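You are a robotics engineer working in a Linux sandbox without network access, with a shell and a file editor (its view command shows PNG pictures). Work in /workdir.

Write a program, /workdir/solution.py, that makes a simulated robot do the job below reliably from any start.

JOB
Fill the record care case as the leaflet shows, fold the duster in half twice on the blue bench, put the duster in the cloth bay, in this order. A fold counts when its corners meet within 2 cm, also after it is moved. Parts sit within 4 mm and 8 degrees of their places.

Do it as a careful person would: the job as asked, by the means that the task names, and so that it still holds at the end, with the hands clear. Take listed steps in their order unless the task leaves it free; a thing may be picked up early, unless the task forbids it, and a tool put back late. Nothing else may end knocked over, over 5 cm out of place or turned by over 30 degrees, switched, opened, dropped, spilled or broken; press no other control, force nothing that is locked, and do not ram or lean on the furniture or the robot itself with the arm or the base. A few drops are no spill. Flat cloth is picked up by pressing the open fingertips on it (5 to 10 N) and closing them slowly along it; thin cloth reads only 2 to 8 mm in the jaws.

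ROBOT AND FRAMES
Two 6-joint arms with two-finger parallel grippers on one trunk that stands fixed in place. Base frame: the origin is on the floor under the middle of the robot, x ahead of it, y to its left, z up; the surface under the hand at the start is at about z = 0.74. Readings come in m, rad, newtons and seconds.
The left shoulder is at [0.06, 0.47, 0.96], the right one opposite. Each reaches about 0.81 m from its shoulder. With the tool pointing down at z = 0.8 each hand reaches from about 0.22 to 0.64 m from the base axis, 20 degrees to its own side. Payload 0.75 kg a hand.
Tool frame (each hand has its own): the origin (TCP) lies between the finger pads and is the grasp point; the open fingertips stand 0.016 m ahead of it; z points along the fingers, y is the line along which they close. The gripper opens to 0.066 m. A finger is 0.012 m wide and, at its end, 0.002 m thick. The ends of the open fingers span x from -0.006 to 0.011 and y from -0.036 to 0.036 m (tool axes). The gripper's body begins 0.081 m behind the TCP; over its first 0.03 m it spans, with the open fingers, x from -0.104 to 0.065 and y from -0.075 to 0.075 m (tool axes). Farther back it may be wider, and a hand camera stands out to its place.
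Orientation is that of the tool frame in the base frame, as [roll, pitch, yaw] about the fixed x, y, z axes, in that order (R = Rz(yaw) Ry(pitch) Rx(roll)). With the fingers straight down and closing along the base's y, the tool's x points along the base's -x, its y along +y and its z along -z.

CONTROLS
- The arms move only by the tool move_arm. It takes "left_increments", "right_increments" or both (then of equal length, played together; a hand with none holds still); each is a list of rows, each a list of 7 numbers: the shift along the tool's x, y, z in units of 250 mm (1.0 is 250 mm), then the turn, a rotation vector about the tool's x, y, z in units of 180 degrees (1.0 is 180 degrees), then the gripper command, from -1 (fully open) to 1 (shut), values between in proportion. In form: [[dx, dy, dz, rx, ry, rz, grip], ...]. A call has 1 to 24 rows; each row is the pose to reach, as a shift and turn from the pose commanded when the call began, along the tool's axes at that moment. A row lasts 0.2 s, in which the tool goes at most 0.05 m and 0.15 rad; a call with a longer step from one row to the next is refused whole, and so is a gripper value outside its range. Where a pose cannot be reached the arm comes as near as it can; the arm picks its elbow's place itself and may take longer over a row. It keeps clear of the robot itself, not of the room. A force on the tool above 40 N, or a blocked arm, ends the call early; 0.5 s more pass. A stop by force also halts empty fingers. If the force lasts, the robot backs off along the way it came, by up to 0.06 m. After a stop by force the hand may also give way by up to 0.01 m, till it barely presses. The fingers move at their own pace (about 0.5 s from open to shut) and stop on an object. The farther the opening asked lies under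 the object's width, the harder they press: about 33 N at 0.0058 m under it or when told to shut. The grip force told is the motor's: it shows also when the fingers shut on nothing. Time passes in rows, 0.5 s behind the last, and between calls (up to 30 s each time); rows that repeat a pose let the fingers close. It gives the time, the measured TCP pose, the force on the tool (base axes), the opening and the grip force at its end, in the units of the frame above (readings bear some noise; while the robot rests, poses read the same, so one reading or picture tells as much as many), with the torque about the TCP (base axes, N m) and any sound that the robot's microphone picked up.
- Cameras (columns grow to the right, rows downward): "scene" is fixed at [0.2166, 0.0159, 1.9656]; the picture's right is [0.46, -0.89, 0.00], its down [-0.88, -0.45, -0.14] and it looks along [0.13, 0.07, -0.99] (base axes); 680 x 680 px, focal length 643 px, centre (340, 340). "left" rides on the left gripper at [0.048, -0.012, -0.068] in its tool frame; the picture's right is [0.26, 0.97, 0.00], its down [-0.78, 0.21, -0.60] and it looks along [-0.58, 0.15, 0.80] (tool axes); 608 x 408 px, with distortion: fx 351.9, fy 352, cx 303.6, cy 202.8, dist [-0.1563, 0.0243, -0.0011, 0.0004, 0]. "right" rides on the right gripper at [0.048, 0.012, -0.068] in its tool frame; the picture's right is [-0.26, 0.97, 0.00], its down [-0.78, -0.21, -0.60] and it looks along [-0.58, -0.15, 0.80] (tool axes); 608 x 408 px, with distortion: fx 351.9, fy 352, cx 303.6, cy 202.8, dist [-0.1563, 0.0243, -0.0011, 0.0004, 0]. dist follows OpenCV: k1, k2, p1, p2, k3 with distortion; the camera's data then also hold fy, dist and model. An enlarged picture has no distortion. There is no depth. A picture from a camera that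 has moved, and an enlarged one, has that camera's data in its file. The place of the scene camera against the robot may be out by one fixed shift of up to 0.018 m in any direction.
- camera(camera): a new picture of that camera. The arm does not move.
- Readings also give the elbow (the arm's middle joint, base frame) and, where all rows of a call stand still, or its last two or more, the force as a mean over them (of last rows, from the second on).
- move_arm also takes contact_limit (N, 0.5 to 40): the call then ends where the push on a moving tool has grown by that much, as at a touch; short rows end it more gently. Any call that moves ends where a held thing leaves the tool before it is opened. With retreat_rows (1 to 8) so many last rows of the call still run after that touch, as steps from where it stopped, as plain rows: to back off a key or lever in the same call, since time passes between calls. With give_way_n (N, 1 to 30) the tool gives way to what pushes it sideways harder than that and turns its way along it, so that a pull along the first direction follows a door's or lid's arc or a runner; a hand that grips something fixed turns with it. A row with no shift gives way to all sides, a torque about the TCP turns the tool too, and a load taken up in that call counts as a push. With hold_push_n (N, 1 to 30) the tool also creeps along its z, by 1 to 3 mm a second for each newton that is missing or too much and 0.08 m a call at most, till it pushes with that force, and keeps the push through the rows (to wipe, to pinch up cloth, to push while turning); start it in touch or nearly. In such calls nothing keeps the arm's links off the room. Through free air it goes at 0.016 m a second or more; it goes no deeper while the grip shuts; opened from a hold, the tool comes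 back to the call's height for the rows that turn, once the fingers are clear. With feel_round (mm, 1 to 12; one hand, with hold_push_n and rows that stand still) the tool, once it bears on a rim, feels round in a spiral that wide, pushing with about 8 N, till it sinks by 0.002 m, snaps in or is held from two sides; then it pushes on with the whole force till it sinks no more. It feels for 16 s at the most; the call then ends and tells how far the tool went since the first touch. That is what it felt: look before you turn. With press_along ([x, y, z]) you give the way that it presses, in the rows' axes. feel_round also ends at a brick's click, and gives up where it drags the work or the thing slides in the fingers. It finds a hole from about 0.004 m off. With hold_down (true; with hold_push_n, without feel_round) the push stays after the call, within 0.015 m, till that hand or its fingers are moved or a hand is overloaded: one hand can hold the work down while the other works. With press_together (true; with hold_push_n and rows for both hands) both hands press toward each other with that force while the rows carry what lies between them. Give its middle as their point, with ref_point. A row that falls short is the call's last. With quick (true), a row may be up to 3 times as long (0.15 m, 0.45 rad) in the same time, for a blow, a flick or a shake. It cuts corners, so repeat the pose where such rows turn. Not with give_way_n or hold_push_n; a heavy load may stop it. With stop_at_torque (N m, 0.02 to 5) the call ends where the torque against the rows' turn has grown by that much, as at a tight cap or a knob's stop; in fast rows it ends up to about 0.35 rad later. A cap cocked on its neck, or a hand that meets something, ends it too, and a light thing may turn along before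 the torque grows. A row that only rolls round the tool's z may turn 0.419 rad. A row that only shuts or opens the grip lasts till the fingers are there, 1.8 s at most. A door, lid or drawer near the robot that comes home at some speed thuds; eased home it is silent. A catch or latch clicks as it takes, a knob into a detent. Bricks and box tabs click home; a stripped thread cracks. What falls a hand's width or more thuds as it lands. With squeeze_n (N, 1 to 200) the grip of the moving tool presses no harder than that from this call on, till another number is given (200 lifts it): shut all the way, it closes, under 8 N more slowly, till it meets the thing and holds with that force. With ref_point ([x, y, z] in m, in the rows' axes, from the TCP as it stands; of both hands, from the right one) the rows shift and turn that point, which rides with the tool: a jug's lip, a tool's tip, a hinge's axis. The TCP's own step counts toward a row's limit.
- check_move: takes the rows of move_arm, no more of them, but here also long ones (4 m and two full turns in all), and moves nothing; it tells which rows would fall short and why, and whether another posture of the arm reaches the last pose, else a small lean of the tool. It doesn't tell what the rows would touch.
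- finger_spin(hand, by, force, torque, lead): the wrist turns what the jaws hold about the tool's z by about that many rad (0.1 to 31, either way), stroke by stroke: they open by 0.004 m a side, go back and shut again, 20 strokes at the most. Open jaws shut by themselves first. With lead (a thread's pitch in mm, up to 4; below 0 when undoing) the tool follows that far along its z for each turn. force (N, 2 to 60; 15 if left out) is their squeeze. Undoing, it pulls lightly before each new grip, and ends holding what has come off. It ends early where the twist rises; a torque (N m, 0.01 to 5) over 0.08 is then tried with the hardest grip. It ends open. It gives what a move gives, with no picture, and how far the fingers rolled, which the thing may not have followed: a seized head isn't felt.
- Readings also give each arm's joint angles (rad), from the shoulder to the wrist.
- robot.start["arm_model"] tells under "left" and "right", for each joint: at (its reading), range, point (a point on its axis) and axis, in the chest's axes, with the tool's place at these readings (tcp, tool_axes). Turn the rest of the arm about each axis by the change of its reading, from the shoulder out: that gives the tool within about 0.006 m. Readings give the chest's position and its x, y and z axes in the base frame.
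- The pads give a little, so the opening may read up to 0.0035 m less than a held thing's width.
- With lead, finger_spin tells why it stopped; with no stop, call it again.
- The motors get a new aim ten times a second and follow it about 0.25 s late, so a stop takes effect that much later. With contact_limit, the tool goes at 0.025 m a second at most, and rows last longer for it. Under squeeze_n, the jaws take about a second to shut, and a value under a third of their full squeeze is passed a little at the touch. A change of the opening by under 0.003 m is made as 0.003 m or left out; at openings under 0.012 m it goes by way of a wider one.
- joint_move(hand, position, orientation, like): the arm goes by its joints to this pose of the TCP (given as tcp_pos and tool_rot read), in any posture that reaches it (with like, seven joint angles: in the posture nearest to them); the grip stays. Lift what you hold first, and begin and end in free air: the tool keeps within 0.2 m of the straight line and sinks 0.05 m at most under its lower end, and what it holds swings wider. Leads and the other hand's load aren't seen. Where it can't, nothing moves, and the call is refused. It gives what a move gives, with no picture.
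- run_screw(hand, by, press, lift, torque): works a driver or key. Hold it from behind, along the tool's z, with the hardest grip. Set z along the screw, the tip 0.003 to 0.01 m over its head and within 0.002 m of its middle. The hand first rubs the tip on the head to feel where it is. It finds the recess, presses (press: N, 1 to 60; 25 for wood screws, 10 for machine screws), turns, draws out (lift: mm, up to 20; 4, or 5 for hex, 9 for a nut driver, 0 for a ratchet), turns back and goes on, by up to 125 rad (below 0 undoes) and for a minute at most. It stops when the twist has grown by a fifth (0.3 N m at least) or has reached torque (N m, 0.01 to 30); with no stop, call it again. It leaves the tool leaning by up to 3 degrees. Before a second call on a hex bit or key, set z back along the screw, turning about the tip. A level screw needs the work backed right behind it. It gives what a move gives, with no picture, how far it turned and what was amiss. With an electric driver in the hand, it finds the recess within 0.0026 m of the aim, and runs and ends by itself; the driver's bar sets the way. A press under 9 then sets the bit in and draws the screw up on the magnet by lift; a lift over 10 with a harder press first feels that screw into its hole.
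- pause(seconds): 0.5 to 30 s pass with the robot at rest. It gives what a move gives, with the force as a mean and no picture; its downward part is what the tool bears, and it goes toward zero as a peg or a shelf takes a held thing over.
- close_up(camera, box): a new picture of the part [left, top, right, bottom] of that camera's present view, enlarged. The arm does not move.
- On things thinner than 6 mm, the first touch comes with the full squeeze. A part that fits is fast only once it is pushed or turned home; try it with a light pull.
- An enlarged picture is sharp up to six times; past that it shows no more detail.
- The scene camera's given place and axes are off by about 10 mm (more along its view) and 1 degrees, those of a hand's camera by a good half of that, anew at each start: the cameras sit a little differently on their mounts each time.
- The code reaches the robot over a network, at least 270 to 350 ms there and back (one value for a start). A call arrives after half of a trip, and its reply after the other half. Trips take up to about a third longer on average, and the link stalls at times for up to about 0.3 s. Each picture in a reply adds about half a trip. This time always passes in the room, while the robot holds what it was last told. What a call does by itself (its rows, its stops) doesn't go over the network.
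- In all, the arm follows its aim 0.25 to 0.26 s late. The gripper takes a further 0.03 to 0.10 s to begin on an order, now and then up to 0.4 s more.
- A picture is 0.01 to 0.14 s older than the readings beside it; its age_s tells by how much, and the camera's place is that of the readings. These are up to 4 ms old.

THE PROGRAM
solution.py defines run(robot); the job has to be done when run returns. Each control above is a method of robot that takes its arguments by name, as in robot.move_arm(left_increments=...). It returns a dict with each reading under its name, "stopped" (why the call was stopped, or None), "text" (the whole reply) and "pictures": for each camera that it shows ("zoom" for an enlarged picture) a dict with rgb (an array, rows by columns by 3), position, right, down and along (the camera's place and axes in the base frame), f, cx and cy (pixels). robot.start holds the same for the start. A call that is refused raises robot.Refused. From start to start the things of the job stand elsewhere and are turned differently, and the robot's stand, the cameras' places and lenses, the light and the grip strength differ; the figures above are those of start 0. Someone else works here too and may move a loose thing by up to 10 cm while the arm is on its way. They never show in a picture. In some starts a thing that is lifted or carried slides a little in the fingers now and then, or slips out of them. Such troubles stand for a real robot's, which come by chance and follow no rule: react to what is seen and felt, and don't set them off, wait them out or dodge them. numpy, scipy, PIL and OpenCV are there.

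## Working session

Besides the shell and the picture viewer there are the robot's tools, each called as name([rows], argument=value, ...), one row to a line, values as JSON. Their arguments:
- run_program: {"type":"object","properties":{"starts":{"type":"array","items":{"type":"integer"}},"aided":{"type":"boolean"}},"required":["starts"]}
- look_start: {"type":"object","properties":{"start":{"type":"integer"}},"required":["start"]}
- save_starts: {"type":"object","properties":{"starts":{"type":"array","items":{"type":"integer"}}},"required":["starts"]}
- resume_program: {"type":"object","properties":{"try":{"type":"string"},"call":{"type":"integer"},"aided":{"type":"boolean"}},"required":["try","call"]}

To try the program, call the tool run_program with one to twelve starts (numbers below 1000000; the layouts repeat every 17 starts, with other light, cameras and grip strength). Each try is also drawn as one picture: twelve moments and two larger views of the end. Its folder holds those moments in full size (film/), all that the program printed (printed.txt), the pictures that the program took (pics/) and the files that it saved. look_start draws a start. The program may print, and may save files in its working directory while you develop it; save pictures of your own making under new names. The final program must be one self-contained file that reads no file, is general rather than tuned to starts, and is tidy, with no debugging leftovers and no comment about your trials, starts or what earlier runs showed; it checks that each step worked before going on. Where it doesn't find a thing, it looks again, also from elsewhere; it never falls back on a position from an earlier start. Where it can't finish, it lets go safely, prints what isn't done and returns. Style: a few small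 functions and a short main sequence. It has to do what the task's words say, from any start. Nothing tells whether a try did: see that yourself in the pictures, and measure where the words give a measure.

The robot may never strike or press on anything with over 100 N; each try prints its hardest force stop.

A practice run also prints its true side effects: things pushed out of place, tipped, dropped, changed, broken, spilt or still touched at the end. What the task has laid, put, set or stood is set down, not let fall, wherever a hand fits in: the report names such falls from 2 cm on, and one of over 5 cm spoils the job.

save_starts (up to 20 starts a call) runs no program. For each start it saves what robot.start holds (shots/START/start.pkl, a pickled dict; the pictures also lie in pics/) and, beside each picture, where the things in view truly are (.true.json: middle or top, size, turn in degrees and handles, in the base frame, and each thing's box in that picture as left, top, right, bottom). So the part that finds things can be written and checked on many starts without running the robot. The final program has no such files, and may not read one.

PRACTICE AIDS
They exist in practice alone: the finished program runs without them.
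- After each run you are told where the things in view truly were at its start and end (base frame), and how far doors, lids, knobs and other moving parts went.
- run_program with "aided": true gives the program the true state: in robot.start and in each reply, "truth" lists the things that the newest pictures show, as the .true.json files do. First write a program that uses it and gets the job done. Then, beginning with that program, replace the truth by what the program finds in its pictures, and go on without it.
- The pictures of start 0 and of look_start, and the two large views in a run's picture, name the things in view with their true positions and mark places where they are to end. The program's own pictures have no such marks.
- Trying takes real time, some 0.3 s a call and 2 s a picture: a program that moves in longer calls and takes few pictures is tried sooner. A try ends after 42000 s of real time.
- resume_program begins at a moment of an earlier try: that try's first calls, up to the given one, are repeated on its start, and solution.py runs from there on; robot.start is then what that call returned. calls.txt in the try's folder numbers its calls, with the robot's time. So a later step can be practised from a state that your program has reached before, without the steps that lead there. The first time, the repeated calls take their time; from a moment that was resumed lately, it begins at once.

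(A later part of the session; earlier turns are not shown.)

View /workdir/v/a.png

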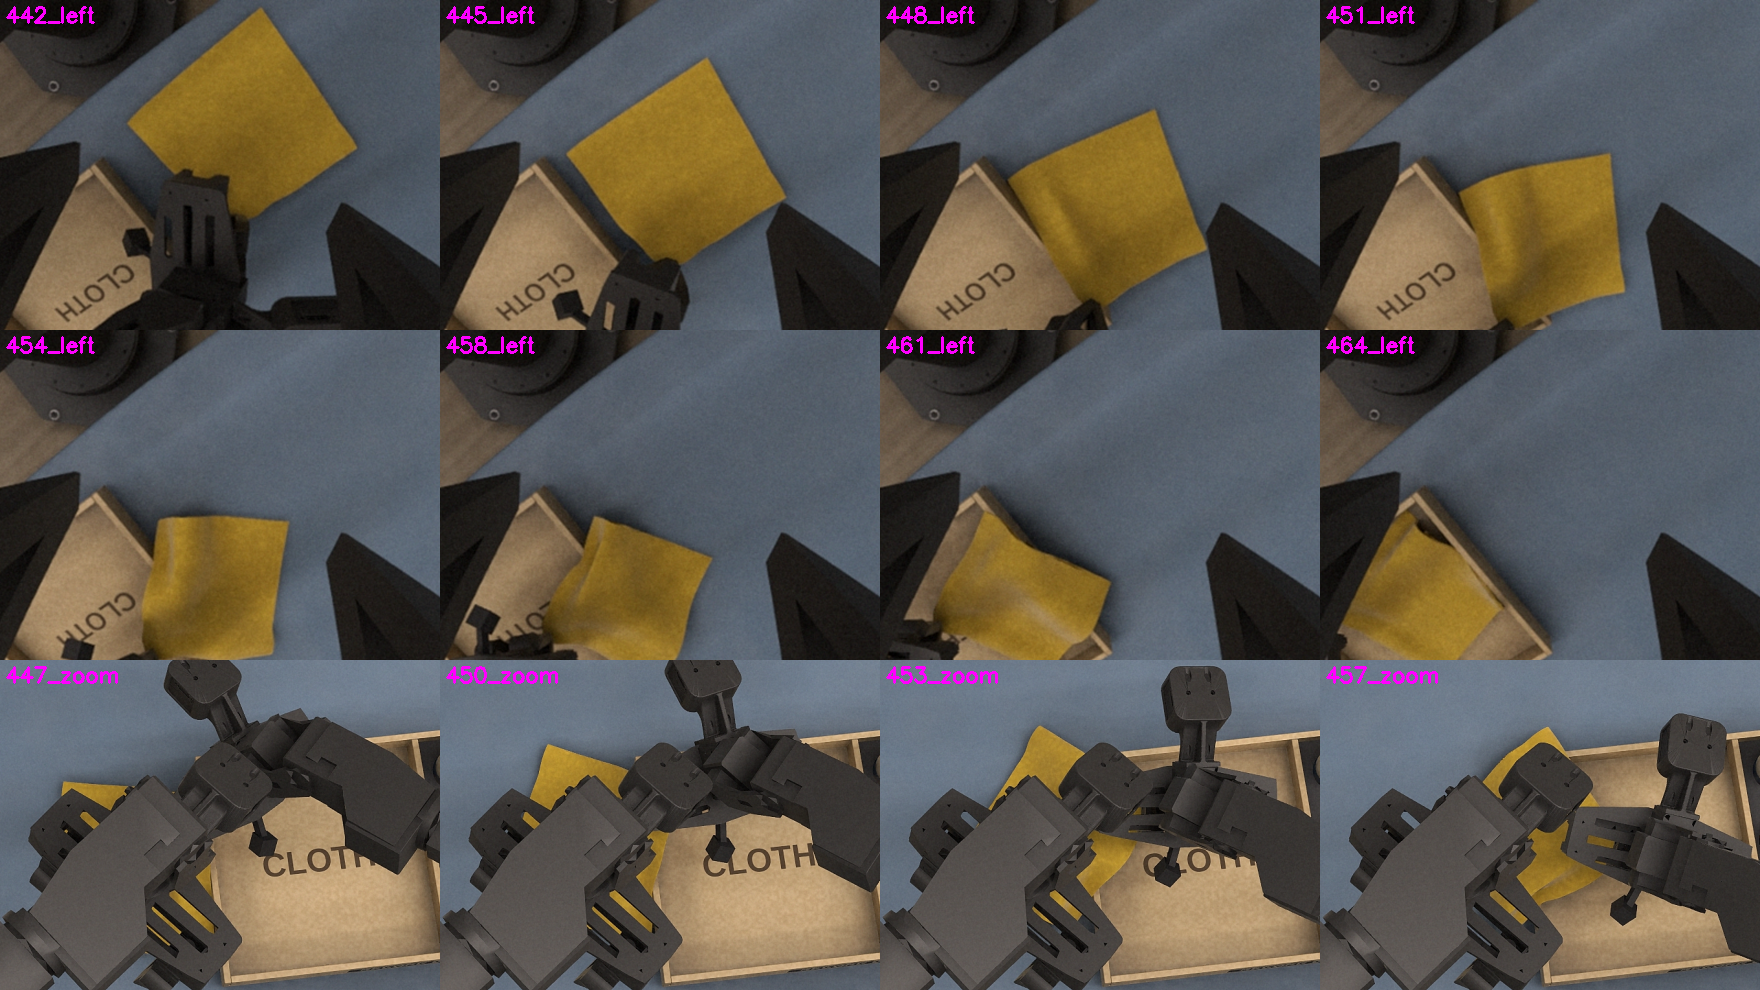

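```bash
cd /workdir; cat src/60_cloth.py; cat e91.py; cat rv.py
```

```text
# ---------------------------------------------------------------- seeing the duster

SIDE = 0.2995
HALF = SIDE / 2 + 0.02  # the most that a folded side may measure
Patch = namedtuple("Patch", "area border")  # points all over the duster, and along its edge where that is not hidden


def yellow_patch(view, middle, half, faint=0.5):
    """The duster as the view shows it within half of a point, with what its sheen makes faint; None if it does not."""
    cell = half / 280
    ticks = np.arange(-half, half, cell)
    points = lift(grid(middle[0] + ticks, middle[1] + ticks), middle[2]).reshape(len(ticks), len(ticks), 3)
    pixels = view.project(points)
    yellow, known = -view.tints(pixels)[..., 1], view.shows(pixels)
    _, labels = cv2.connectedComponents(cv2.morphologyEx(((yellow > faint) & known).astype(np.uint8), cv2.MORPH_OPEN, np.ones((3, 3))))
    area = ((np.bincount(labels.ravel(), (yellow > 0.8).ravel()) * cell ** 2 > min(0.002, 0.1 * half ** 2))[labels] & (labels > 0)).astype(np.uint8)
    if not area.any():
        return None
    cv2.drawContours(area, cv2.findContours(area, cv2.RETR_EXTERNAL, cv2.CHAIN_APPROX_NONE)[0], -1, 1, -1)
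    edge = cv2.morphologyEx(area, cv2.MORPH_GRADIENT, cv2.getStructuringElement(cv2.MORPH_CROSS, (3, 3)))
    return Patch(points[area > 0], points[edge & cv2.erode(known.astype(np.uint8), np.ones((7, 7)), borderValue=0) > 0])


def beside_case(scene, view):
    """The view with the case and its parts blanked out."""
    view = without(view, scene.places)
    hide(view, apply(scene.case, grid((-1, 1), (-1, 1), (0, 1)) * (*CASE, RIM)))
    return view


def four_corners(patch):
    """Corners of the straight sides that fit a patch, leftward round from the near right; None if a side is hidden."""
    corners = cv2.boxPoints(cv2.minAreaRect(patch.area[:, :2].astype(np.float32))).astype(float)
    around = corners - corners.mean(0)
    corners, points = corners[np.argsort(np.arctan2(around[:, 1], around[:, 0]))], patch.border[:, :2]
    for width in (0.025, 0.012, 0.006):
        lines = []
        for start, end in zip(corners, np.roll(corners, -1, 0)):
            along, length = unit(end - start), np.linalg.norm(end - start)
            s, d = ((points - start) @ [[along[0], -along[1]], [along[1], along[0]]]).T
            side = (np.abs(d) < width) & (s > width) & (s < length - width)
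            if side.sum() < 40 or np.ptp(s[side]) < 0.4 * length:
                return None
            dx, dy, x, y = cv2.fitLine(points[side].astype(np.float32) * 1000, cv2.DIST_HUBER, 0, 0.01, 0.001).ravel()
            lines.append(np.cross((x / 1000, y / 1000, 1), (dx, dy, 0)))
        crossings = np.cross(np.roll(lines, 1, 0), lines)
        corners = crossings[:, :2] / crossings[:, 2:]
    return lift(corners, BENCH)


def overview(scene):
    """A new picture of the fixed camera."""
    view = View(scene.robot.camera(camera="scene")["pictures"]["scene"])
    view.T = scene.whole.T
    return view


def find_duster(scene, view):
    return yellow_patch(beside_case(scene, view), scene.case[:3, 3] + (0.1, 0.3, 0), 0.55)


def see_duster(scene, arm):
    """Its corners as this hand's camera sees them, looking from other sides where that is needed."""
    scene.latest = overview(scene)
    patch = find_duster(scene, scene.latest)
    for attempt, turn in enumerate(TURNS):
        area = patch.area if patch else apply(scene.case, lift(grid((-0.1, 0.2), (0.2, 0.6)), 0))
        middle, size = (area.min(0) + area.max(0)) / 2, np.ptp(area, axis=0).max()
        if view := look_at(scene, arm, middle, 0.25 + 0.75 * size + 0.05 * min(attempt, 2), turn):
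            patch = yellow_patch(beside_case(scene, view), middle, 0.6 * size + 0.08)
            if patch and (corners := four_corners(patch)) is not None:
                park(scene, arm)
                return corners
    raise Unfinished("the duster's outline was not found")


def duster_moved(scene):
    """Whether the fixed camera now shows it where the bench was bare, or bare bench where it was."""
    views = scene.latest, overview(scene)
    patches = [find_duster(scene, view) for view in views]
    return any(patch and shows_bench(view, patch.area[None, ::3]).mean() > 0.02 for patch, view in zip(patches, views[::-1]))


def spans(corners):
    """Its two lengths away from the robot and its two lengths across."""
    return np.linalg.norm(corners[[[1, 2], [3, 2]]] - corners[[[0, 3], [0, 1]]], axis=-1)


def edge_touch(corners, side, inset):
    """The touch inside the middle of a side, heading inward; the sides are right, far, left and near."""
    start, end = corners[side], corners[(side + 1) % 4]
    inward = np.cross((0, 0, 1), unit(end - start))
    return np.r_[(start + end) / 2 + inset * inward, bearing(inward), 0, 0]


# ---------------------------------------------------------------- handling cloth
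# A touch is where the fingertips are, their heading, and how they lean ahead and to the left (as tangents).

def touch_at(frame, x, y, z, yaw, ahead=0, left=0):
    return np.r_[apply(frame, (x, y, z)), heading(frame) + yaw, ahead, left]


def touching(touch):
    """The tool pose for a touch."""
    ahead, left = flat(0, 0, 0, touch[3])[:3, :2].T
    z = unit(touch[4] * ahead + touch[5] * left - (0, 0, 1))
    y, T = unit(left - z * (left @ z)), np.eye(4)
    T[:3, :3] = np.c_[np.cross(y, z), y, z]
    return raised(pose(touch[:3]) @ T, 0.0085 * abs(T[2, 0])) @ pose(-PAD)


def present_touch(arm, near):
    """The touch of a hand as it stands, with its heading counted near to this angle."""
    T = arm.T
    yaw = bearing(T[:3, 1] - T[:3, 2] * T[2, 1] / T[2, 2]) - QUARTER_TURN
    lean = apply(flat(0, 0, 0, -yaw), T[:3, 2] / -T[2, 2])[:2]
    return np.r_[apply(raised(T, -0.0085 * abs(T[2, 0])), PAD), near + (yaw - near + np.pi) % (2 * np.pi) - np.pi, lean]


def reaching(arm, touch, level):
    """That pose, leaning farther where the arm's reach needs it; level turns the hand so that it need not roll."""
    out = unit(apply(flat(0, 0, 0, -touch[3]), touch[:3] - arm.foot[:3, 3])[:2])
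    against = min(out @ unit(touch[4:]), 0) * min(np.linalg.norm(touch[4:]) / 0.3, 1)
    more = (np.arctan(out[1] / out[0]), np.sign(out[0]), 0) if level else (0, *unit(out - against * unit(touch[4:])))
    for lean in np.tan(np.arange(0, 1.25, 0.01)):
        T = touching(touch + lean * np.r_[0, 0, 0, more])
        if arm.joints(T)[2] > 0.7 and arm.joints(T)[1] < 1.15:
            return T
    raise Unfinished("the duster is out of the %s hand's reach" % arm.side)


def joint_paths(routes, step, level=False):
    """Each arm's way along its route of touches, all in step."""
    legs = [np.linalg.norm(np.diff(route, axis=0) * np.repeat([1, 0.15], 3), axis=1) for route in routes.values()]
    marks = np.r_[0, np.cumsum(np.max(legs, axis=0))]
    ticks = np.linspace(0, marks[-1], int(marks[-1] / step) + 2)[1:]
    between = {arm: np.transpose([np.interp(ticks, marks, column) for column in np.transpose(route)]) for arm, route in routes.items()}
    return {arm: [arm.joints(reaching(arm, touch, level)) for touch in touches] for arm, touches in between.items()}


def pushing(aim, push):
    """The joint aim with as much on top as makes the soft joints press straight down by push newtons."""
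    levers = [forward(aim)[2, 3] - forward(aim + step)[2, 3] for step in 1e-4 * np.eye(6)]
    return aim + push * GIVE * levers / 1e-4


def press(scene, touches, openings, pushes):
    """Press the open fingertips on the cloth; gives the joint aims that keep them so."""
    poses, aims = {arm: reaching(arm, touch, True) for arm, touch in touches.items()}, {}
    if any(hand_room(scene, T, opening, None) < 0.001 for T, opening in zip(poses.values(), openings)):
        raise Unfinished("there is no room for the hand at the duster")
    for (arm, T), opening, push in zip(poses.items(), openings, pushes):
        arm.grip = opening
        travel(scene, arm, raised(T, 0.04))
        down = arm.leads([arm.joints(raised(T, height)) for height in np.linspace(0.036, 0, 13)], False)
        aims[arm] = down + [pushing(down[-1], push * share) for share in (0.5, 1, 1, 1)]
    if duster_moved(scene):
        raise Retry("the duster is not where it was")
    play(aims)
    return {arm: rows[-1] for arm, rows in aims.items()}


def set_jaws(aims, openings):
    """Take the jaws to these openings at these aims. Cloth that shifts in them can end a call early."""
    for arm, opening in zip(aims, openings):
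        arm.grip = opening
    for _ in range(2):
        with suppress(Retry):
            return play({arm: [aim] for arm, aim in aims.items()})


def holds_cloth(arm):
    return arm.grip == 0 and arm.opening > 0.0008


def carry(routes, step=0.015):
    """Take the pinched cloth from where the hands are along their routes."""
    paths = joint_paths({arm: [present_touch(arm, route[0][3]), *route] for arm, route in routes.items()}, step)
    for _ in range(4):
        try:
            play({arm: arm.leads(path, True) for arm, path in paths.items()})
            paths = None
        except Retry:
            done = sum(np.linalg.norm(np.array(path) - arm.q, axis=1) for arm, path in paths.items()).argmin()
            paths = {arm: path[done:] for arm, path in paths.items()}
        if not all(map(holds_cloth, routes)):
            raise Retry("the duster is not in the jaws")
        if not paths:
            return
    raise Retry("an arm is held up")


def ruck(scene, touches, openings, pushes):
    """Push up a low wave in all layers, and leave it standing."""
    aims = press(scene, touches, openings, pushes)
    for gathered in np.linspace(0, 0.0165, 5)[1:]:
        set_jaws(aims, openings - gathered)
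    with suppress(Retry):
        play({arm: arm.leads(arm.line(arm.T, raised(arm.T, 0.03), 0.005), True) for arm in touches})
    scene.latest = overview(scene)


def pinch(scene, touches, openings, pushes, creep=0, steps=10):
    """Press on the cloth, shut the jaws along it while the touches creep by so much, and lift the tips clear."""
    aims = press(scene, touches, openings, pushes)
    ways = {arm: arm.joints(reaching(arm, touch + creep, True)) - arm.joints(reaching(arm, touch, True)) for arm, touch in touches.items()}
    for share in np.r_[1:steps + 1, steps] / steps:
        set_jaws({arm: aims[arm] + share * ways[arm] for arm in aims}, np.multiply(openings, 1 - share))
    carry({arm: [present_touch(arm, touch[3]) + (0, 0, 0.01, 0, 0, 0)] for arm, touch in touches.items()}, 0.004)


def pinch_wave(scene, touches, openings, pushes):
    """Pinch a wave in one go, before its inner layer can sink away.

    The left jaws go astride its crest, which their camera shows jutting out at the duster's edge.
    """
    (_, left), cell = touches, 0.00025
    view, frame = left.look(), flat(*touches[left][:4])
    outs, asides = np.arange(0, 0.016, cell), np.arange(-0.011, 0.011, cell)
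    points = apply(frame, lift(grid(outs, asides), 0.018)).reshape(len(outs), len(asides), 3)
    juts = cell * (view.tints(view.project(points))[..., 1] < -0.45).sum(0)
    crest = np.average(asides, weights=np.maximum(juts - juts.max() + 0.001, 0))
    touches[left][:3] = apply(frame, (max(juts.max() - 0.011, -0.003), crest - 0.0003, 0))
    pinch(scene, touches, openings, pushes, steps=1)


def release(scene, arms):
    """Open the jaws slowly where they are, and take the hands away."""
    aims = {arm: backward(inv(arm.shoulder) @ arm.aim) for arm in arms if arm.grip == 0}
    for opening in (0.008, 0.014, 0.02):
        set_jaws(aims, (opening, opening))
    for arm in arms:
        persist(arm.follow, arm.line(arm.T, raised(arm.T, 0.04), 0.006))
    for arm in arms:
        park(scene, arm)


def slide(scene, touches, goal):
    """Pull the cloth over the bench under the first hand's open fingertips; a second hand holds it down."""
    press(scene, touches, [OPEN, OPEN], [5, 20])
    arm, start = next(iter(touches.items()))
    path = [arm.q] + joint_paths({arm: [start, goal]}, 0.008, True)[arm]
    ways = np.clip(np.diff(path, axis=0) / 0.0012, -1, 1)
    ways[:, 1] = 1
    aims = [pushing(arm.lead(q, way), 5) for q, way in zip(path[1:], ways)]
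    play({arm: aims + aims[-1:]})
    release(scene, touches)


# ---------------------------------------------------------------- folding the duster
# Both hands pinch the ends of the fold line and lift it, so that the halves hang side by side. They are laid down
# trailing, as a layer that is pushed keeps a wave; the second time they are drawn up over the bench's edge.
# Two layers are first rucked up with wide jaws, or the pinch would take the upper one alone.
# Pairs of figures are for the right and the left hand. The routes are the right hand's touches: in the folding frame
# for the folds, in the case's frame into the bay.

SPREAD = np.array([0.17, 0.19])  # the middle of the duster before it is folded
LUMP = 0.006  # more than this in the jaws is no plain fold
Grip = namedtuple("Grip", "action nearer openings pushes")
Fold = namedtuple("Fold", "insets leans grips thickness route")
ONE_LAYER = [Grip(pinch, nearer=(0.001, 0.001), openings=(0.04, 0.04), pushes=(14, 14))]
TWO_LAYERS = [Grip(ruck, nearer=(0.0055, 0.0003), openings=(0.057, 0.0525), pushes=(25, 27)),
              Grip(pinch_wave, nearer=(0.0015, 0), openings=(0.028, 0.028), pushes=(22, 20))]
FIRST_FOLD = Fold(insets=(0.01, 0.012), leans=(0.45, 0), grips=ONE_LAYER, thickness=0.0008, route=[
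    (0.14, 0.065, 0.16, 1.27, 0.5, 0), (0.108, 0.095, 0.16, 0.97, 0.5, 0), (0.073, 0.145, 0.16, 0.67, 0.5, 0),
    (0.03, 0.216, 0.147, 0.3, 0.4, 0.1), (0.032, 0.178, 0.125, 0.23, 0.3, 0.1), (0.035, 0.135, 0.095, 0.15, 0.2, 0.1),
    (0.037, 0.098, 0.06, 0.09, 0.1, 0.1), (0.04, 0.069, 0.025, 0.05, 0.1, 0.1), (0.04, 0.049, 0.004, 0.02, 0.1, 0.1)])
SECOND_FOLD = Fold(insets=(0.0145, 0.011), leans=(0.5, -0.25), grips=TWO_LAYERS, thickness=0.0021, route=[
    (-0.03, 0.061, 0.15, QUARTER_TURN, 0.5, 0.2), (-0.03, 0.061, 0.04, QUARTER_TURN, 0.5, 0.4),
    (0.02, 0.061, 0.012, QUARTER_TURN, 0.5, 0.3), (0.15, 0.061, 0.005, QUARTER_TURN, 0.5, 0.3)])
INTO_BAY = [
    (0.04, 0.222, 0.052, 0.68, 0.3, 0.3), (0.066, 0.172, 0.052, 0.3, 0.3, 0.3), (0.05, 0.13, 0.042, -0.08, 0.3, 0.2),
    (0, 0.086, 0.024, -0.45, 0.3, 0.2), (-0.056, 0.026, 0.014, -0.62, 0.3, 0.2)]


def folding_frame(scene, left, right):
    """A frame on the bench's near edge, between the arms and clear of the case's left wall."""
    leftmost = apply(scene.case, lift(outline(CASE, 0, 0.01)[0], 0))[:, 1].max()
    return flat(scene.edge, max(leftmost, (left.foot + right.foot)[1, 3] / 2 + 0.02), BENCH)


def next_pull(frame, corners):
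    """The pull by one side that the open duster needs to lie flat and square where both hands reach it, if any."""
    slack, off = SIDE - spans(corners).min(1), SPREAD - apply(inv(frame), corners.mean(0))[:2]
    askew = abs(edge_touch(corners, 0, 0)[3] - QUARTER_TURN)
    if slack.max() < 0.011 and np.abs(off).max() < 0.015 and askew < 0.08:
        return None
    axis = slack.argmax() if slack.max() > 0.011 else np.abs(off).argmax()
    outward = np.eye(2)[axis] * np.sign(off[axis])
    start = edge_touch(corners, int(np.round(bearing(outward) / QUARTER_TURN) + 1) % 4, 0.04)
    goal = touch_at(frame, *SPREAD + (SIDE / 2 - 0.04) * outward, 0, bearing(-outward))
    goal[:2] += outward * max(slack[axis] + 0.005 - (goal - start)[:2] @ outward, 0)
    for touch in (start, goal):
        touch[3] = (touch[3] + 0.75 * np.pi) % np.pi - 0.75 * np.pi
    return start, goal


def smooth(scene, left, right, corners, slack):
    """Take a wave out of the once folded duster: one hand holds its near end, the other draws the far end away."""
    away = unit(corners[1:3].sum(0) - corners[[0, 3]].sum(0))
    start = np.r_[edge_touch(corners, 1, 0.05)[:3], bearing(away), 0, 0]
    hold = np.r_[edge_touch(corners, 3, 0.05)[:3], bearing(away) + QUARTER_TURN, 0.5, 0]
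    slide(scene, {left: start, right: hold}, start + np.r_[(slack - 0.002) * away, 0, 0, 0])


def line_ends(scene, left, right, corners, way, grip):
    """The touches at the ends of the fold line; the right one lies farther in where the case is in its way."""
    for inset in way.insets[0] + np.arange(0, 0.013, 0.002):
        touch = edge_touch(corners, 0, inset) + (-grip.nearer[0], 0, 0, 0, way.leans[0], 0)
        if hand_room(scene, reaching(right, touch, True), grip.openings[0], None) > 0.001:
            break
    return {right: touch, left: np.r_[edge_touch(corners, 2, way.insets[1])[:3] - (grip.nearer[1], 0, 0), touch[3], way.leans[1], 0]}


def fold(scene, left, right, corners, way):
    """Fold the duster along the line from the middle of its right side to the middle of its left side."""
    for grip in way.grips:
        grip.action(scene, line_ends(scene, left, right, corners, way, grip), grip.openings, grip.pushes)
    if not way.thickness < left.opening < LUMP:
        raise Retry("the left jaws have missed a layer, or hold a lump")
    lifted = {arm: present_touch(arm, QUARTER_TURN) + (0, 0, 0.15, 0, 0, 0) for arm in (right, left)}
    carry({arm: [touch] for arm, touch in lifted.items()})
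    for arm, touch in lifted.items():
        arm.trim = arm.trim + arm.joints(reaching(arm, touch, False)) - arm.q
    width = np.linalg.norm((lifted[left] - lifted[right])[:2]) + 0.004
    route = [touch_at(folding_frame(scene, left, right), *touch) for touch in way.route]
    carry({right: route, left: [touch + (width * np.cos(touch[3]), width * np.sin(touch[3]), 0, 0, way.leans[1] - touch[4], 0) for touch in route]})
    release(scene, [left, right])


def fold_twice(scene, arms):
    """Look at the duster and take the next step with it, till it lies folded in four."""
    left, right = arms
    for _ in range(16):
        corners = see_duster(scene, left)
        lengths = spans(corners).max(1)
        folded = lengths < 0.7 * SIDE
        if (lengths[folded] > HALF).any():
            raise Unfinished("the duster's corners do not meet")
        if folded.all():
            return
        try:
            if folded.any() and (slack := SIDE - spans(corners)[0].min()) > 0.008:
                smooth(scene, left, right, corners, slack)
            elif folded.any():
                fold(scene, left, right, corners, SECOND_FOLD)
            elif pull := next_pull(folding_frame(scene, left, right), corners):
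                slide(scene, {left: pull[0]}, pull[1])
            else:
                fold(scene, left, right, corners, FIRST_FOLD)
        except Retry:
            release(scene, arms)
    raise Unfinished("the duster could not be folded")


# ---------------------------------------------------------------- putting the duster in its bay

def corner_tip(scene, arm, guess, inward):
    """Where a corner's tip is, from two close views, as it may stand up."""
    crossings, points = [], []
    for turn in (-0.6, 0.4):
        view = look_at(scene, arm, guess + 0.01 * inward, 0.18, turn)
        patch = view and yellow_patch(beside_case(scene, view), guess + 0.03 * inward, 0.07)
        if patch is None:
            raise Retry("the duster's corner is not where it was")
        depths = patch.area @ inward
        points.append(patch.area[depths < depths.min() + 0.001].mean(0))
        ray = unit(points[-1] - view.T[:3, 3])
        crossings.append(np.eye(3) - np.outer(ray, ray))
    return np.r_[np.linalg.solve(sum(crossings), sum(map(np.dot, crossings, points)))[:2], BENCH]


def draw_in(scene, arm, bite):
    """Take the closed corner, where all layers join, and draw the duster in a curve over the wall into the bay.

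    One finger holds the layers down; the other, a little lower, sweeps the tip up against it.
    A small bite takes all layers, where a large one would take only the upper two.
    """
    corners = see_duster(scene, arm)
    inward = unit(corners[3] - corners[1])
    ahead, tip = np.cross(inward, (0, 0, 1)), corner_tip(scene, arm, corners[1], inward)
    opening = bite + 0.005
    touch = np.r_[tip + (bite - opening / 2) * inward + 0.007 * ahead, bearing(ahead), 0.2, 0.05]
    pinch(scene, {arm: touch}, [opening], [20], np.r_[(opening / 2 + 0.002) * inward, 0, 0, 0.07])
    carry({arm: [touch_at(scene.case, *touch) for touch in INTO_BAY]}, 0.01)


def in_bay(scene, arm):
    """Whether the hand's camera shows the duster inside the bay, no larger than a neat quarter."""
    middle = apply(scene.case, (*BAY[0], FLOOR + 0.004))
    view = look_at(scene, arm, middle + (0, 0.03, 0), 0.42, 0)
    patch = view and yellow_patch(without(view, scene.places), middle, 0.2, faint=0.65)
    park(scene, arm)
    if patch is None:
        return False
    size = cv2.minAreaRect(patch.area[:, :2].astype(np.float32))[1]
    return within(BAY, apply(inv(scene.case), patch.area)).min() > -0.012 and max(size) < HALF


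def stow(scene, arms):
    """Lay the folded duster in the bay, and see that all is in its place."""
    right = arms[1]
    for bite in (0.02, 0.023, 0.026, 0.03):
        survey(scene, arms)
        try:
            draw_in(scene, right, bite)
            break
        except Retry:
            continue
        finally:
            release(scene, [right])
    survey(scene, arms)
    if not in_bay(scene, right):
        raise Unfinished("the duster does not lie folded in its bay")
    for part in PARTS:
        if not scene.seated(part):
            raise Unfinished("the %s has left its pocket" % part.name)

def spot(S,label,arm,L=None):
    v=S.zoom(apply(S.case,(0.02,0.17,0)),0.2); K=apply(inv(S.case),truth_corners(S.robot,S)); t=apply(inv(S.case),present_touch(arm,0)[:3])
    if L: L.look()
    note('SPOT',label,mm(arm.opening).item(),mi(t),'K',mi(K.mean(0)),'ang',round(np.degrees(bearing(K.mean(0)-t))),'len',round(1000*np.linalg.norm(K.mean(0)-t)),'spread',round(1000*np.linalg.norm(K[:,None]-K,axis=-1).max()),'top',thing(S.robot,'duster')['top_z'])
def main(robot):
    global play
    S,L,R=packed(robot,{9:'204_start236',12:'204_start241',10:'204_start238'}[int(robot.start['clock']//100)],False); SC.append(S); R.grip=0
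    L.jump(L.place(L.parking))
    if SIDE_LOOK:
        p=apply(S.case,(-0.03,0.2,0.02)); T=tool((0,0,0),-2.2,0.5); m=L.mount[:3,3]
        for yaw,tilt in ((0.3,-0.3),):
            T=tool((0,0,0),yaw,tilt); T=pose(p-apply(T,m+0.3*unit(PAD-m+(-0.02,0,0))))@T
        look_at(S,L,apply(S.case,(-0.02,0.26,0.0)),0.36,0)
    _play=play; spot(S,'pinched',R,SIDE_LOOK and L)
    def play(aims):
        rows=aims[R]
        for k in range(0,len(rows),EVERY): _play({R:rows[k:k+EVERY]}); spot(S,k,R,SIDE_LOOK and L)
    try: carry({R:[touch_at(S.case,*t) for t in ROUTE]},0.01)
    finally: play=_play
    R.look(); release(S,[R]); in_bay(S,R); print(open('notes.txt').read().count('SPOT'),[l[l.index('K ['):] for l in open('notes.txt') if 'SPOT' in l][-1])
run=harness(main)
SIDE_LOOK=True; EVERY=6; ROUTE=INTO_BAY
```

```bash
cd /workdir; cat t93.py; cat src/70_main.py; cat trc.py; cat tr.py
```

```text
from tools import *
d=rd('179_start229')[0]; L,R=arms_of(d); case=load(d)['keep']['case']
def sim(route,Lt=0.125,start=(0.009,0.255)):
    t0=touch_at(case,*start,0.008,0.785,0.2,0.12); T=reaching(R,t0,True); R.told=R.shoulder@forward(R.joints(T)); p=present_touch(R,0.7)
    path=joint_paths({R:[p]+[touch_at(case,*t) for t in route]},0.002)[R]; Ts=[R.place(q) for q in path]
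    def implied(T):
        y=unit(T[:3,1]*(1,1,0)); edge=unit(np.cross(T[:3,1],(0,0,1))); return bearing(y)+np.arcsin(T[:3,2]@edge)
    a=np.radians(137); i0=implied(T); P=np.array([apply(inv(case)@T,PAD) for T in Ts]); out=[]
    for k in range(1,len(P)):
        dv=(P[k]-P[k-1])[:2]; off=(bearing(-dv)-a+np.pi)%(2*np.pi)-np.pi; a+=np.sin(off)*np.linalg.norm(dv)/Lt
        out.append((*(P[k]*1000),np.degrees(off),np.degrees(a),137+np.degrees(implied(Ts[k])-i0),np.degrees(np.arccos(-Ts[k][2,2])),1000*room(Ts[k])))
    out=np.array(out)
    for t in route: print(out[np.linalg.norm(out[:,:2]-np.array(t[:2])*1000,axis=1).argmin()-1].round().astype(int))
    print('worst off',out[:,3].min().round(),'start',p[3:],'room',out[10:,-1].min().round(1))
S=Scene.__new__(Scene); S.case=case; S.leaflet=None; S.places={p:S.pocket(p) for p in PARTS}
def room(T): return hand_room(S,T,0.003,None)
if __name__=='__main__':
    sim(INTO_BAY)
    sim([(0.045,0.222,0.052,0.9,0.3,0.1),(0.12,0.145,0.052,0.8,0.3,0.1),(0.1,0.08,0.052,0.5,0.3,0.1),(0.035,0.025,0.03,0.05,0.3,0.1),(-0.056,0.012,0.014,-0.45,0.3,0.2)])


# ---------------------------------------------------------------- the job

def get_ready(robot, arms):
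    """Clear the fixed camera's view, find the case, and calibrate both arms on it."""
    eye = robot.start["pictures"]["scene"]["position"]
    for postures in zip(*[parkings(arm, eye) for arm in arms]):
        for arm, q in zip(arms, postures):
            arm.parking = q
            persist(arm.swing_aside)
        with suppress(Unfinished):
            scene = Scene(robot)
            break
    else:
        raise Unfinished("the case was not found")
    for arm in arms:
        calibrate(arm, scene.case)
        persist(arm.swing_aside)
    return scene


def give_up(arm):
    """Set down what the hand holds, let go and lift the hand clear."""
    def rows(heights):
        return {arm.side + "_increments": [arm.row(raised(arm.aim, height)) for height in heights]}

    with suppress(arm.robot.Refused):
        if arm.grip == 0:
            arm.robot.move_arm(**rows(np.linspace(-0.01, -0.24, 24)), contact_limit=15)
            arm.grip = min(arm.opening + 2 * EASE + 0.004, OPEN)
            arm.robot.move_arm(**rows([0, 0, 0]))
        if arm.T[2, 3] < SAFE:
            arm.robot.move_arm(**rows(np.linspace(0.01, 0.12, 12)))


def run(robot):
    arms = [Arm(robot, "left"), Arm(robot, "right")]
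    steps = {"fill the case": pack, "fold the duster twice": fold_twice, "put the duster in its bay": stow}
    try:
        scene = get_ready(robot, arms)
        for name, step in list(steps.items()):
            step(scene, arms)
            del steps[name]
    except (Unfinished, Retry, robot.Refused) as trouble:
        for arm in arms:
            give_up(arm)
        print("Stopped: %s. Not done: %s." % (trouble, "; ".join(steps)))

# tracing wrappers for the cloth
def mm(v): return (np.asarray(v)*1000).round(1)
def mi(v): return str((np.asarray(v)*1000).round().astype(int).tolist()).replace(' ','')
def wrap(name,after=None,before=None,owner=None):
    f=getattr(owner,name) if owner else globals()[name]
    def g(*a,**k):
        if before: before(*a,**k)
        r=f(*a,**k)
        if after: after(r,*a,**k)
        return r
    if owner: setattr(owner,name,g)
    else: globals()[name]=g
def truth_corners(robot,S): return apply(room(robot,S),np.array(thing(robot,'duster')['own_corners']))
def tcorners(S,label='',half=0.26,at=(0.02,0.26,0)):
    robot=S.robot; v=S.zoom(apply(S.case,at),half)
    if not robot.truth: return
    t=thing(robot,'duster'); c=truth_corners(robot,S); KEEP.setdefault('corners',{})[v.n]=c
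    d=np.linalg.norm(c[:,None]-c,axis=-1)*1000
    note('TRUE',label,mi(apply(inv(S.case),c)),'d',d[np.triu_indices(4,1)].round().astype(int),'top',t['top_z']); return c
def variant(n):
    f='/workdir/cache/variant'; k=int(open(f).read()) if os.path.exists(f) else 0; open(f,'w').write(str(k+1)); note('VARIANT',k%n); return k%n
def packed(robot,pat,jump=True):
    S,L,R=resumed(robot,pat); S.places={p:S.pocket(p) for p in PARTS}; S.leaflet=None; S.duster=None
    if jump:
        L.jump(L.place(L.parking)); R.jump(R.place(R.parking)); S.find_leaflet(S.zoom(apply(S.case,(0.15,0,0)),0.38))
    return S,L,R
def _sd(r,S,a):
    extra=''
    if S.robot.truth:
        c=truth_corners(S.robot,S); d=np.linalg.norm(c[:,None,:2]-r[:,:2],axis=-1); extra='off '+mi(c[:,:2]-r[d.argmin(1),:2])
    note('see',a.side[0],mi(apply(inv(S.case),r)[:,:2]),'spans',mi(spans(r)),extra)
wrap('see_duster',_sd)
wrap('release',lambda r,S,arms: tcorners(S,'released'))
wrap('pinch',lambda r,S,t,*k,**o: note('pinched',[(a.side[0],mm(a.opening).item()) for a in t]))
wrap('press',lambda r,S,t,o,p: note('pressed',[(a.side[0],mi(present_touch(a,0)[:3]-t[a][:3]),'roll',round(a.T[2,1],3),'lean',present_touch(a,0)[4].round(2).item(),a.force[2].round().item()) for a in t]))
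wrap('slide',before=lambda S,t,g: note('slide',[mi(apply(inv(S.case),s[:3])) for s in t.values()],'->',mi(apply(inv(S.case),g[:3])),g[3].round(2)))
wrap('in_bay',lambda r,S,a: (tcorners(S,'END',0.16,(0,0.06,0)),note('IN_BAY',r)))
wrap('release',before=lambda S,arms: sys.exc_info()[1] and note('RETRY cloth',repr(sys.exc_info()[1])[:100],[a.opening for a in arms]))
def which(robot):
    """the run whose log holds the moment that is resumed"""
    import glob
    I=pickle.load(open('/workdir/cache/index.pkl','rb')); I.pop('done'); r=robot.start
    K=np.array([np.r_[k[0]/1000,k[1],k[2]] for k in I]); return list(I.values())[np.linalg.norm(K-np.r_[r['clock']/1000,r['left_tcp_pos'],r['right_tcp_pos']],axis=1).argmin()]
def tips(S,*arms): return [mi(apply(inv(S.case),present_touch(a,0)[:3])) for a in arms]
SC=[]
wrap('fold_twice',before=lambda S,arms: (SC.append(S),note('PACKED')))
wrap('duster_moved',lambda r,S: r and note('MOVED'))
wrap('give_up',before=lambda a: a.side=='left' and note(traceback.format_exc()))
def _carry(r,routes,*a):
    S=SC and SC[-1]
    if S and S.robot.truth and len(routes)==2 and min(a.T[2,3] for a in routes)>BENCH+0.1:
        S.robot.camera(camera='scene'); note('LIFTED',*tips(S,*routes),mi(apply(inv(S.case),truth_corners(S.robot,S))))
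wrap('carry',_carry)
wrap('corner_tip',lambda r,S,a,g,i: note('tip',mi(r-g)))
def _pj(r,S,t,*k,**o): [S.robot.close_up(camera=a.side,box=[200,0,500,225]) for a in t]
wrap('pinch',_pj)

# tracing wrappers
def short(p): return ''.join(w[0] for w in p.name.split())
def mm(v): return (np.asarray(v)*1000).round(1)
def wrap(name,after=None,before=None,owner=None):
    f=getattr(owner,name) if owner else globals()[name]
    def g(*a,**k):
        if before: before(*a,**k)
        r=f(*a,**k)
        if after: after(r,*a,**k)
        return r
    if owner: setattr(owner,name,g)
    else: globals()[name]=g
FITS=KEEP.setdefault('fits',[]); LAST={}
def terr(a,p,T):
    if not a.robot.last.get('truth'): return ''
    t=[t for t in a.robot.last['truth'] if t['name']==p.name]
    if not t: return 'nt'
    if 'W' not in LAST: LAST['W']=KEEP['case']@inv(flat(0.4,-0.355 if thing(a.robot,'blue bench')['top'][1]<0 else -0.155,BENCH))
    c=apply(LAST['W'],t[0]['centre']); e=apply(T,p.middle)-c; y=yaw_tool(a); KEEP.setdefault('truth',[]).append((CLOCK[1],p.name,c,t[0],a.T)); return 'TRUE-ERR',mm(apply(flat(0,0,0,-y),e)).tolist()
def yaw_tool(a): u=np.cross(a.T[:3,1],(0,0,1)); return np.arctan2(u[1],u[0])
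def tiltof(T): return np.degrees(np.arccos(np.clip(abs(T[2,2]),0,1))).round(1)
wrap('plan_move',lambda r,S,arms,p: note('PLAN',short(r.part),r.put.__name__,r.grasp.arm.side,'cost %.2f'%r.cost,'tilt',tiltof(r.grasp.T),'at',mm(S.places[r.part][:2,3]),'to',mm(r.goal[:3,3]),'q',np.degrees(r.grasp.arm.joints(r.goal@inv(r.grasp.held))).round()))
def _fp(r,v,p,T,*a,**k):
    LAST['m']=max(r[1],LAST.get('m',0)) if LAST.get('n')==v.n else r[1]; LAST['n']=v.n
wrap('fit_part',_fp)
wrap('see_part',lambda r,S,a,p,g: (FITS.append((LAST['n'],p.name,r)),note(' see_part',mm((r-g)[:3,3]),'m %.2f'%LAST['m'],*terr(a,p,r))))
wrap('see_held',lambda r,v,a,p,h: (FITS.append((v.n,p.name,a.T@r)),note(' held',mm((a.T@r-a.T@h)[:3,3]),'tilt',tiltof(a.T@r),'m %.2f'%LAST['m'],'open',a.opening,*terr(a,p,a.T@r),'prior',*terr(a,p,a.T@h)[1:])))
wrap('fit_case',lambda r,*a,**k: LAST.update(share=r[1]))
wrap('see_case',lambda r,S,v,g,pl: (FITS.append((v.n,'case',r)),note(' case',mm(apply(r,(0,-0.1,0))-apply(g,(0,-0.1,0))),'tilt',tiltof(r),'share %.2f'%LAST['share'])))
wrap('move',lambda r,a,*g,**k: note('  move',mm((a.T-g[-1])[:3,3]),'z',mm(a.T[2,3]-BENCH),'F',a.force),owner=Arm)
wrap('stay',lambda r,a,g,**k: note('  jaws',mm(g[-1]),mm(a.opening)),owner=Arm)
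def _sv(r,S,arms,lost=None):
    KEEP.setdefault('places',{})[[v.n for v in VIEWS if v.meta['f']>700][-1]]=(S.case,{p.name:T for p,T in S.places.items()})
    note('SURVEY',[(short(p),mm((inv(S.pocket(p))@S.places[p])[:2,3]).tolist()) for p in PARTS if support(S.case,S.places[p][:3,3])>BENCH],'case',mm(S.case[:2,3]),np.degrees(heading(S.case)).round(1))
wrap('survey',_sv)

wrap('withdraw',before=lambda S,arms,m,h: note('RETRY',short(m.part),repr(sys.exc_info()[1])[:110],'open',m.grasp.arm.opening,[f.name for f in traceback.extract_tb(sys.exc_info()[2])][1:4] if sys.exc_info()[2] else ''))
wrap('lower',lambda r,a,s,g,*k,**kw: note('  lower',mm(r),'z',mm(a.T[2,3]-BENCH),'F',a.force),owner=Arm)
wrap('sink',lambda r,*a: note('SINK',r))
def _ss(r,view,part,home):
    s=fit_part(view,part.sunk(),home,0.001,0.02,rise=0.0005); ps=[fit_part(view,part.sunk(),raised(home,z),0.002,0.1,rise=0.002) for z in (0.004,0.008,DEPTH)]; p=max(ps,key=lambda f:f[1])
    FITS.append((view.n,part.name,r)); KEEP.setdefault('seated',[]).append((view.n,part.name,home))
    note('SEATED',short(part),r is home,'m %.2f'%s[1],mm((s[0]-home)[:3,3]),'perch %.2f'%p[1],mm((p[0]-home)[:3,3]),tiltof(p[0]))
wrap('see_seated',_ss)
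def axis(T): return (np.degrees(np.arccos(T[2,2])).round().item(),np.degrees(bearing(T[:3,2])).round().item())
wrap('inspect',lambda r,S,arms,p,w: (FITS.append((LAST['n'],p.name,S.places[p])),note('INSPECT',short(p),mm(apply(S.places[p],p.middle)),axis(S.places[p]),'m %.2f'%LAST['m'],'was',mm(apply(LAST['was'],p.middle)),axis(LAST['was']),'true',S.robot.truth and mm(apply(room(S.robot,S),thing(S.robot,p.name)['centre'])))),before=lambda S,arms,p,w: LAST.update(was=S.places[p]))
def _gr(S,robot,arms):
    KEEP['case']=S.case; note('case',S.case[:3,3],heading(S.case))
    for a in arms: KEEP[a.side]=a.errors; KEEP[a.side+'_bench']=a.bench; KEEP[a.side+'_mount']=a.mount
wrap('get_ready',_gr)
```

```bash
cd /workdir; cat runs/207*/notes.txt | grep SPOT; python3 t93.py
```

```text
[8 965] SPOT pinched 2.2 [14,255,10] K [-125,369,2] ang 141 len 180 spread 4 top 0.762
[11 968] SPOT 0 2.2 [34,230,45] K [-88,351,2] ang 135 len 177 spread 4 top 0.793
[14 972] SPOT 6 2.2 [55,196,55] K [-47,332,2] ang 127 len 178 spread 4 top 0.803
[17 975] SPOT 12 2.2 [61,161,52] K [-5,323,2] ang 112 len 182 spread 4 top 0.801
[20 978] SPOT 18 2.0 [48,129,43] K [25,303,2] ang 97 len 181 spread 4 top 0.793
[23 981] SPOT 24 2.0 [14,99,31] K [49,270,2] ang 78 len 177 spread 3 top 0.786
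[26 984] SPOT 30 2.0 [-23,61,23] K [44,223,8] ang 68 len 176 spread 8 top 0.788
[29 987] SPOT 36 2.0 [-55,28,16] K [27,179,39] ang 62 len 173 spread 5 top 0.78
[32 990] SPOT 42 2.0 [-55,27,17] K [27,179,38] ang 62 len 174 spread 4 top 0.78
    R.look(); release(S,[R]); in_bay(S,R); print(open('notes.txt').read().count('SPOT'),[l[l.index('K ['):] for l in open('notes.txt') if 'SPOT' in l][-1])
[ 40 222  54  -3 136 127  24  25]
[ 66 173  54 -12 129 103  23  21]
[ 51 131  45 -45 114  80  20  36]
[  1  87  27 -47  88  58  20  34]
[-55  27  17 -22  69  48  20   7]
worst off -71.0 start [0.8349 0.4236 0.12  ] room 7.2
[ 44 223  54   0 137 139  23  26]
[119 146  55  -1 135 131  20  22]
[100  81  54 -40 112 111  18  20]
[ 36  26  33 -41  80  85  18  11]
[-54  12  17 -39  47  58  20   6]
worst off -72.0 start [0.8349 0.4236 0.12  ] room 6.0
```

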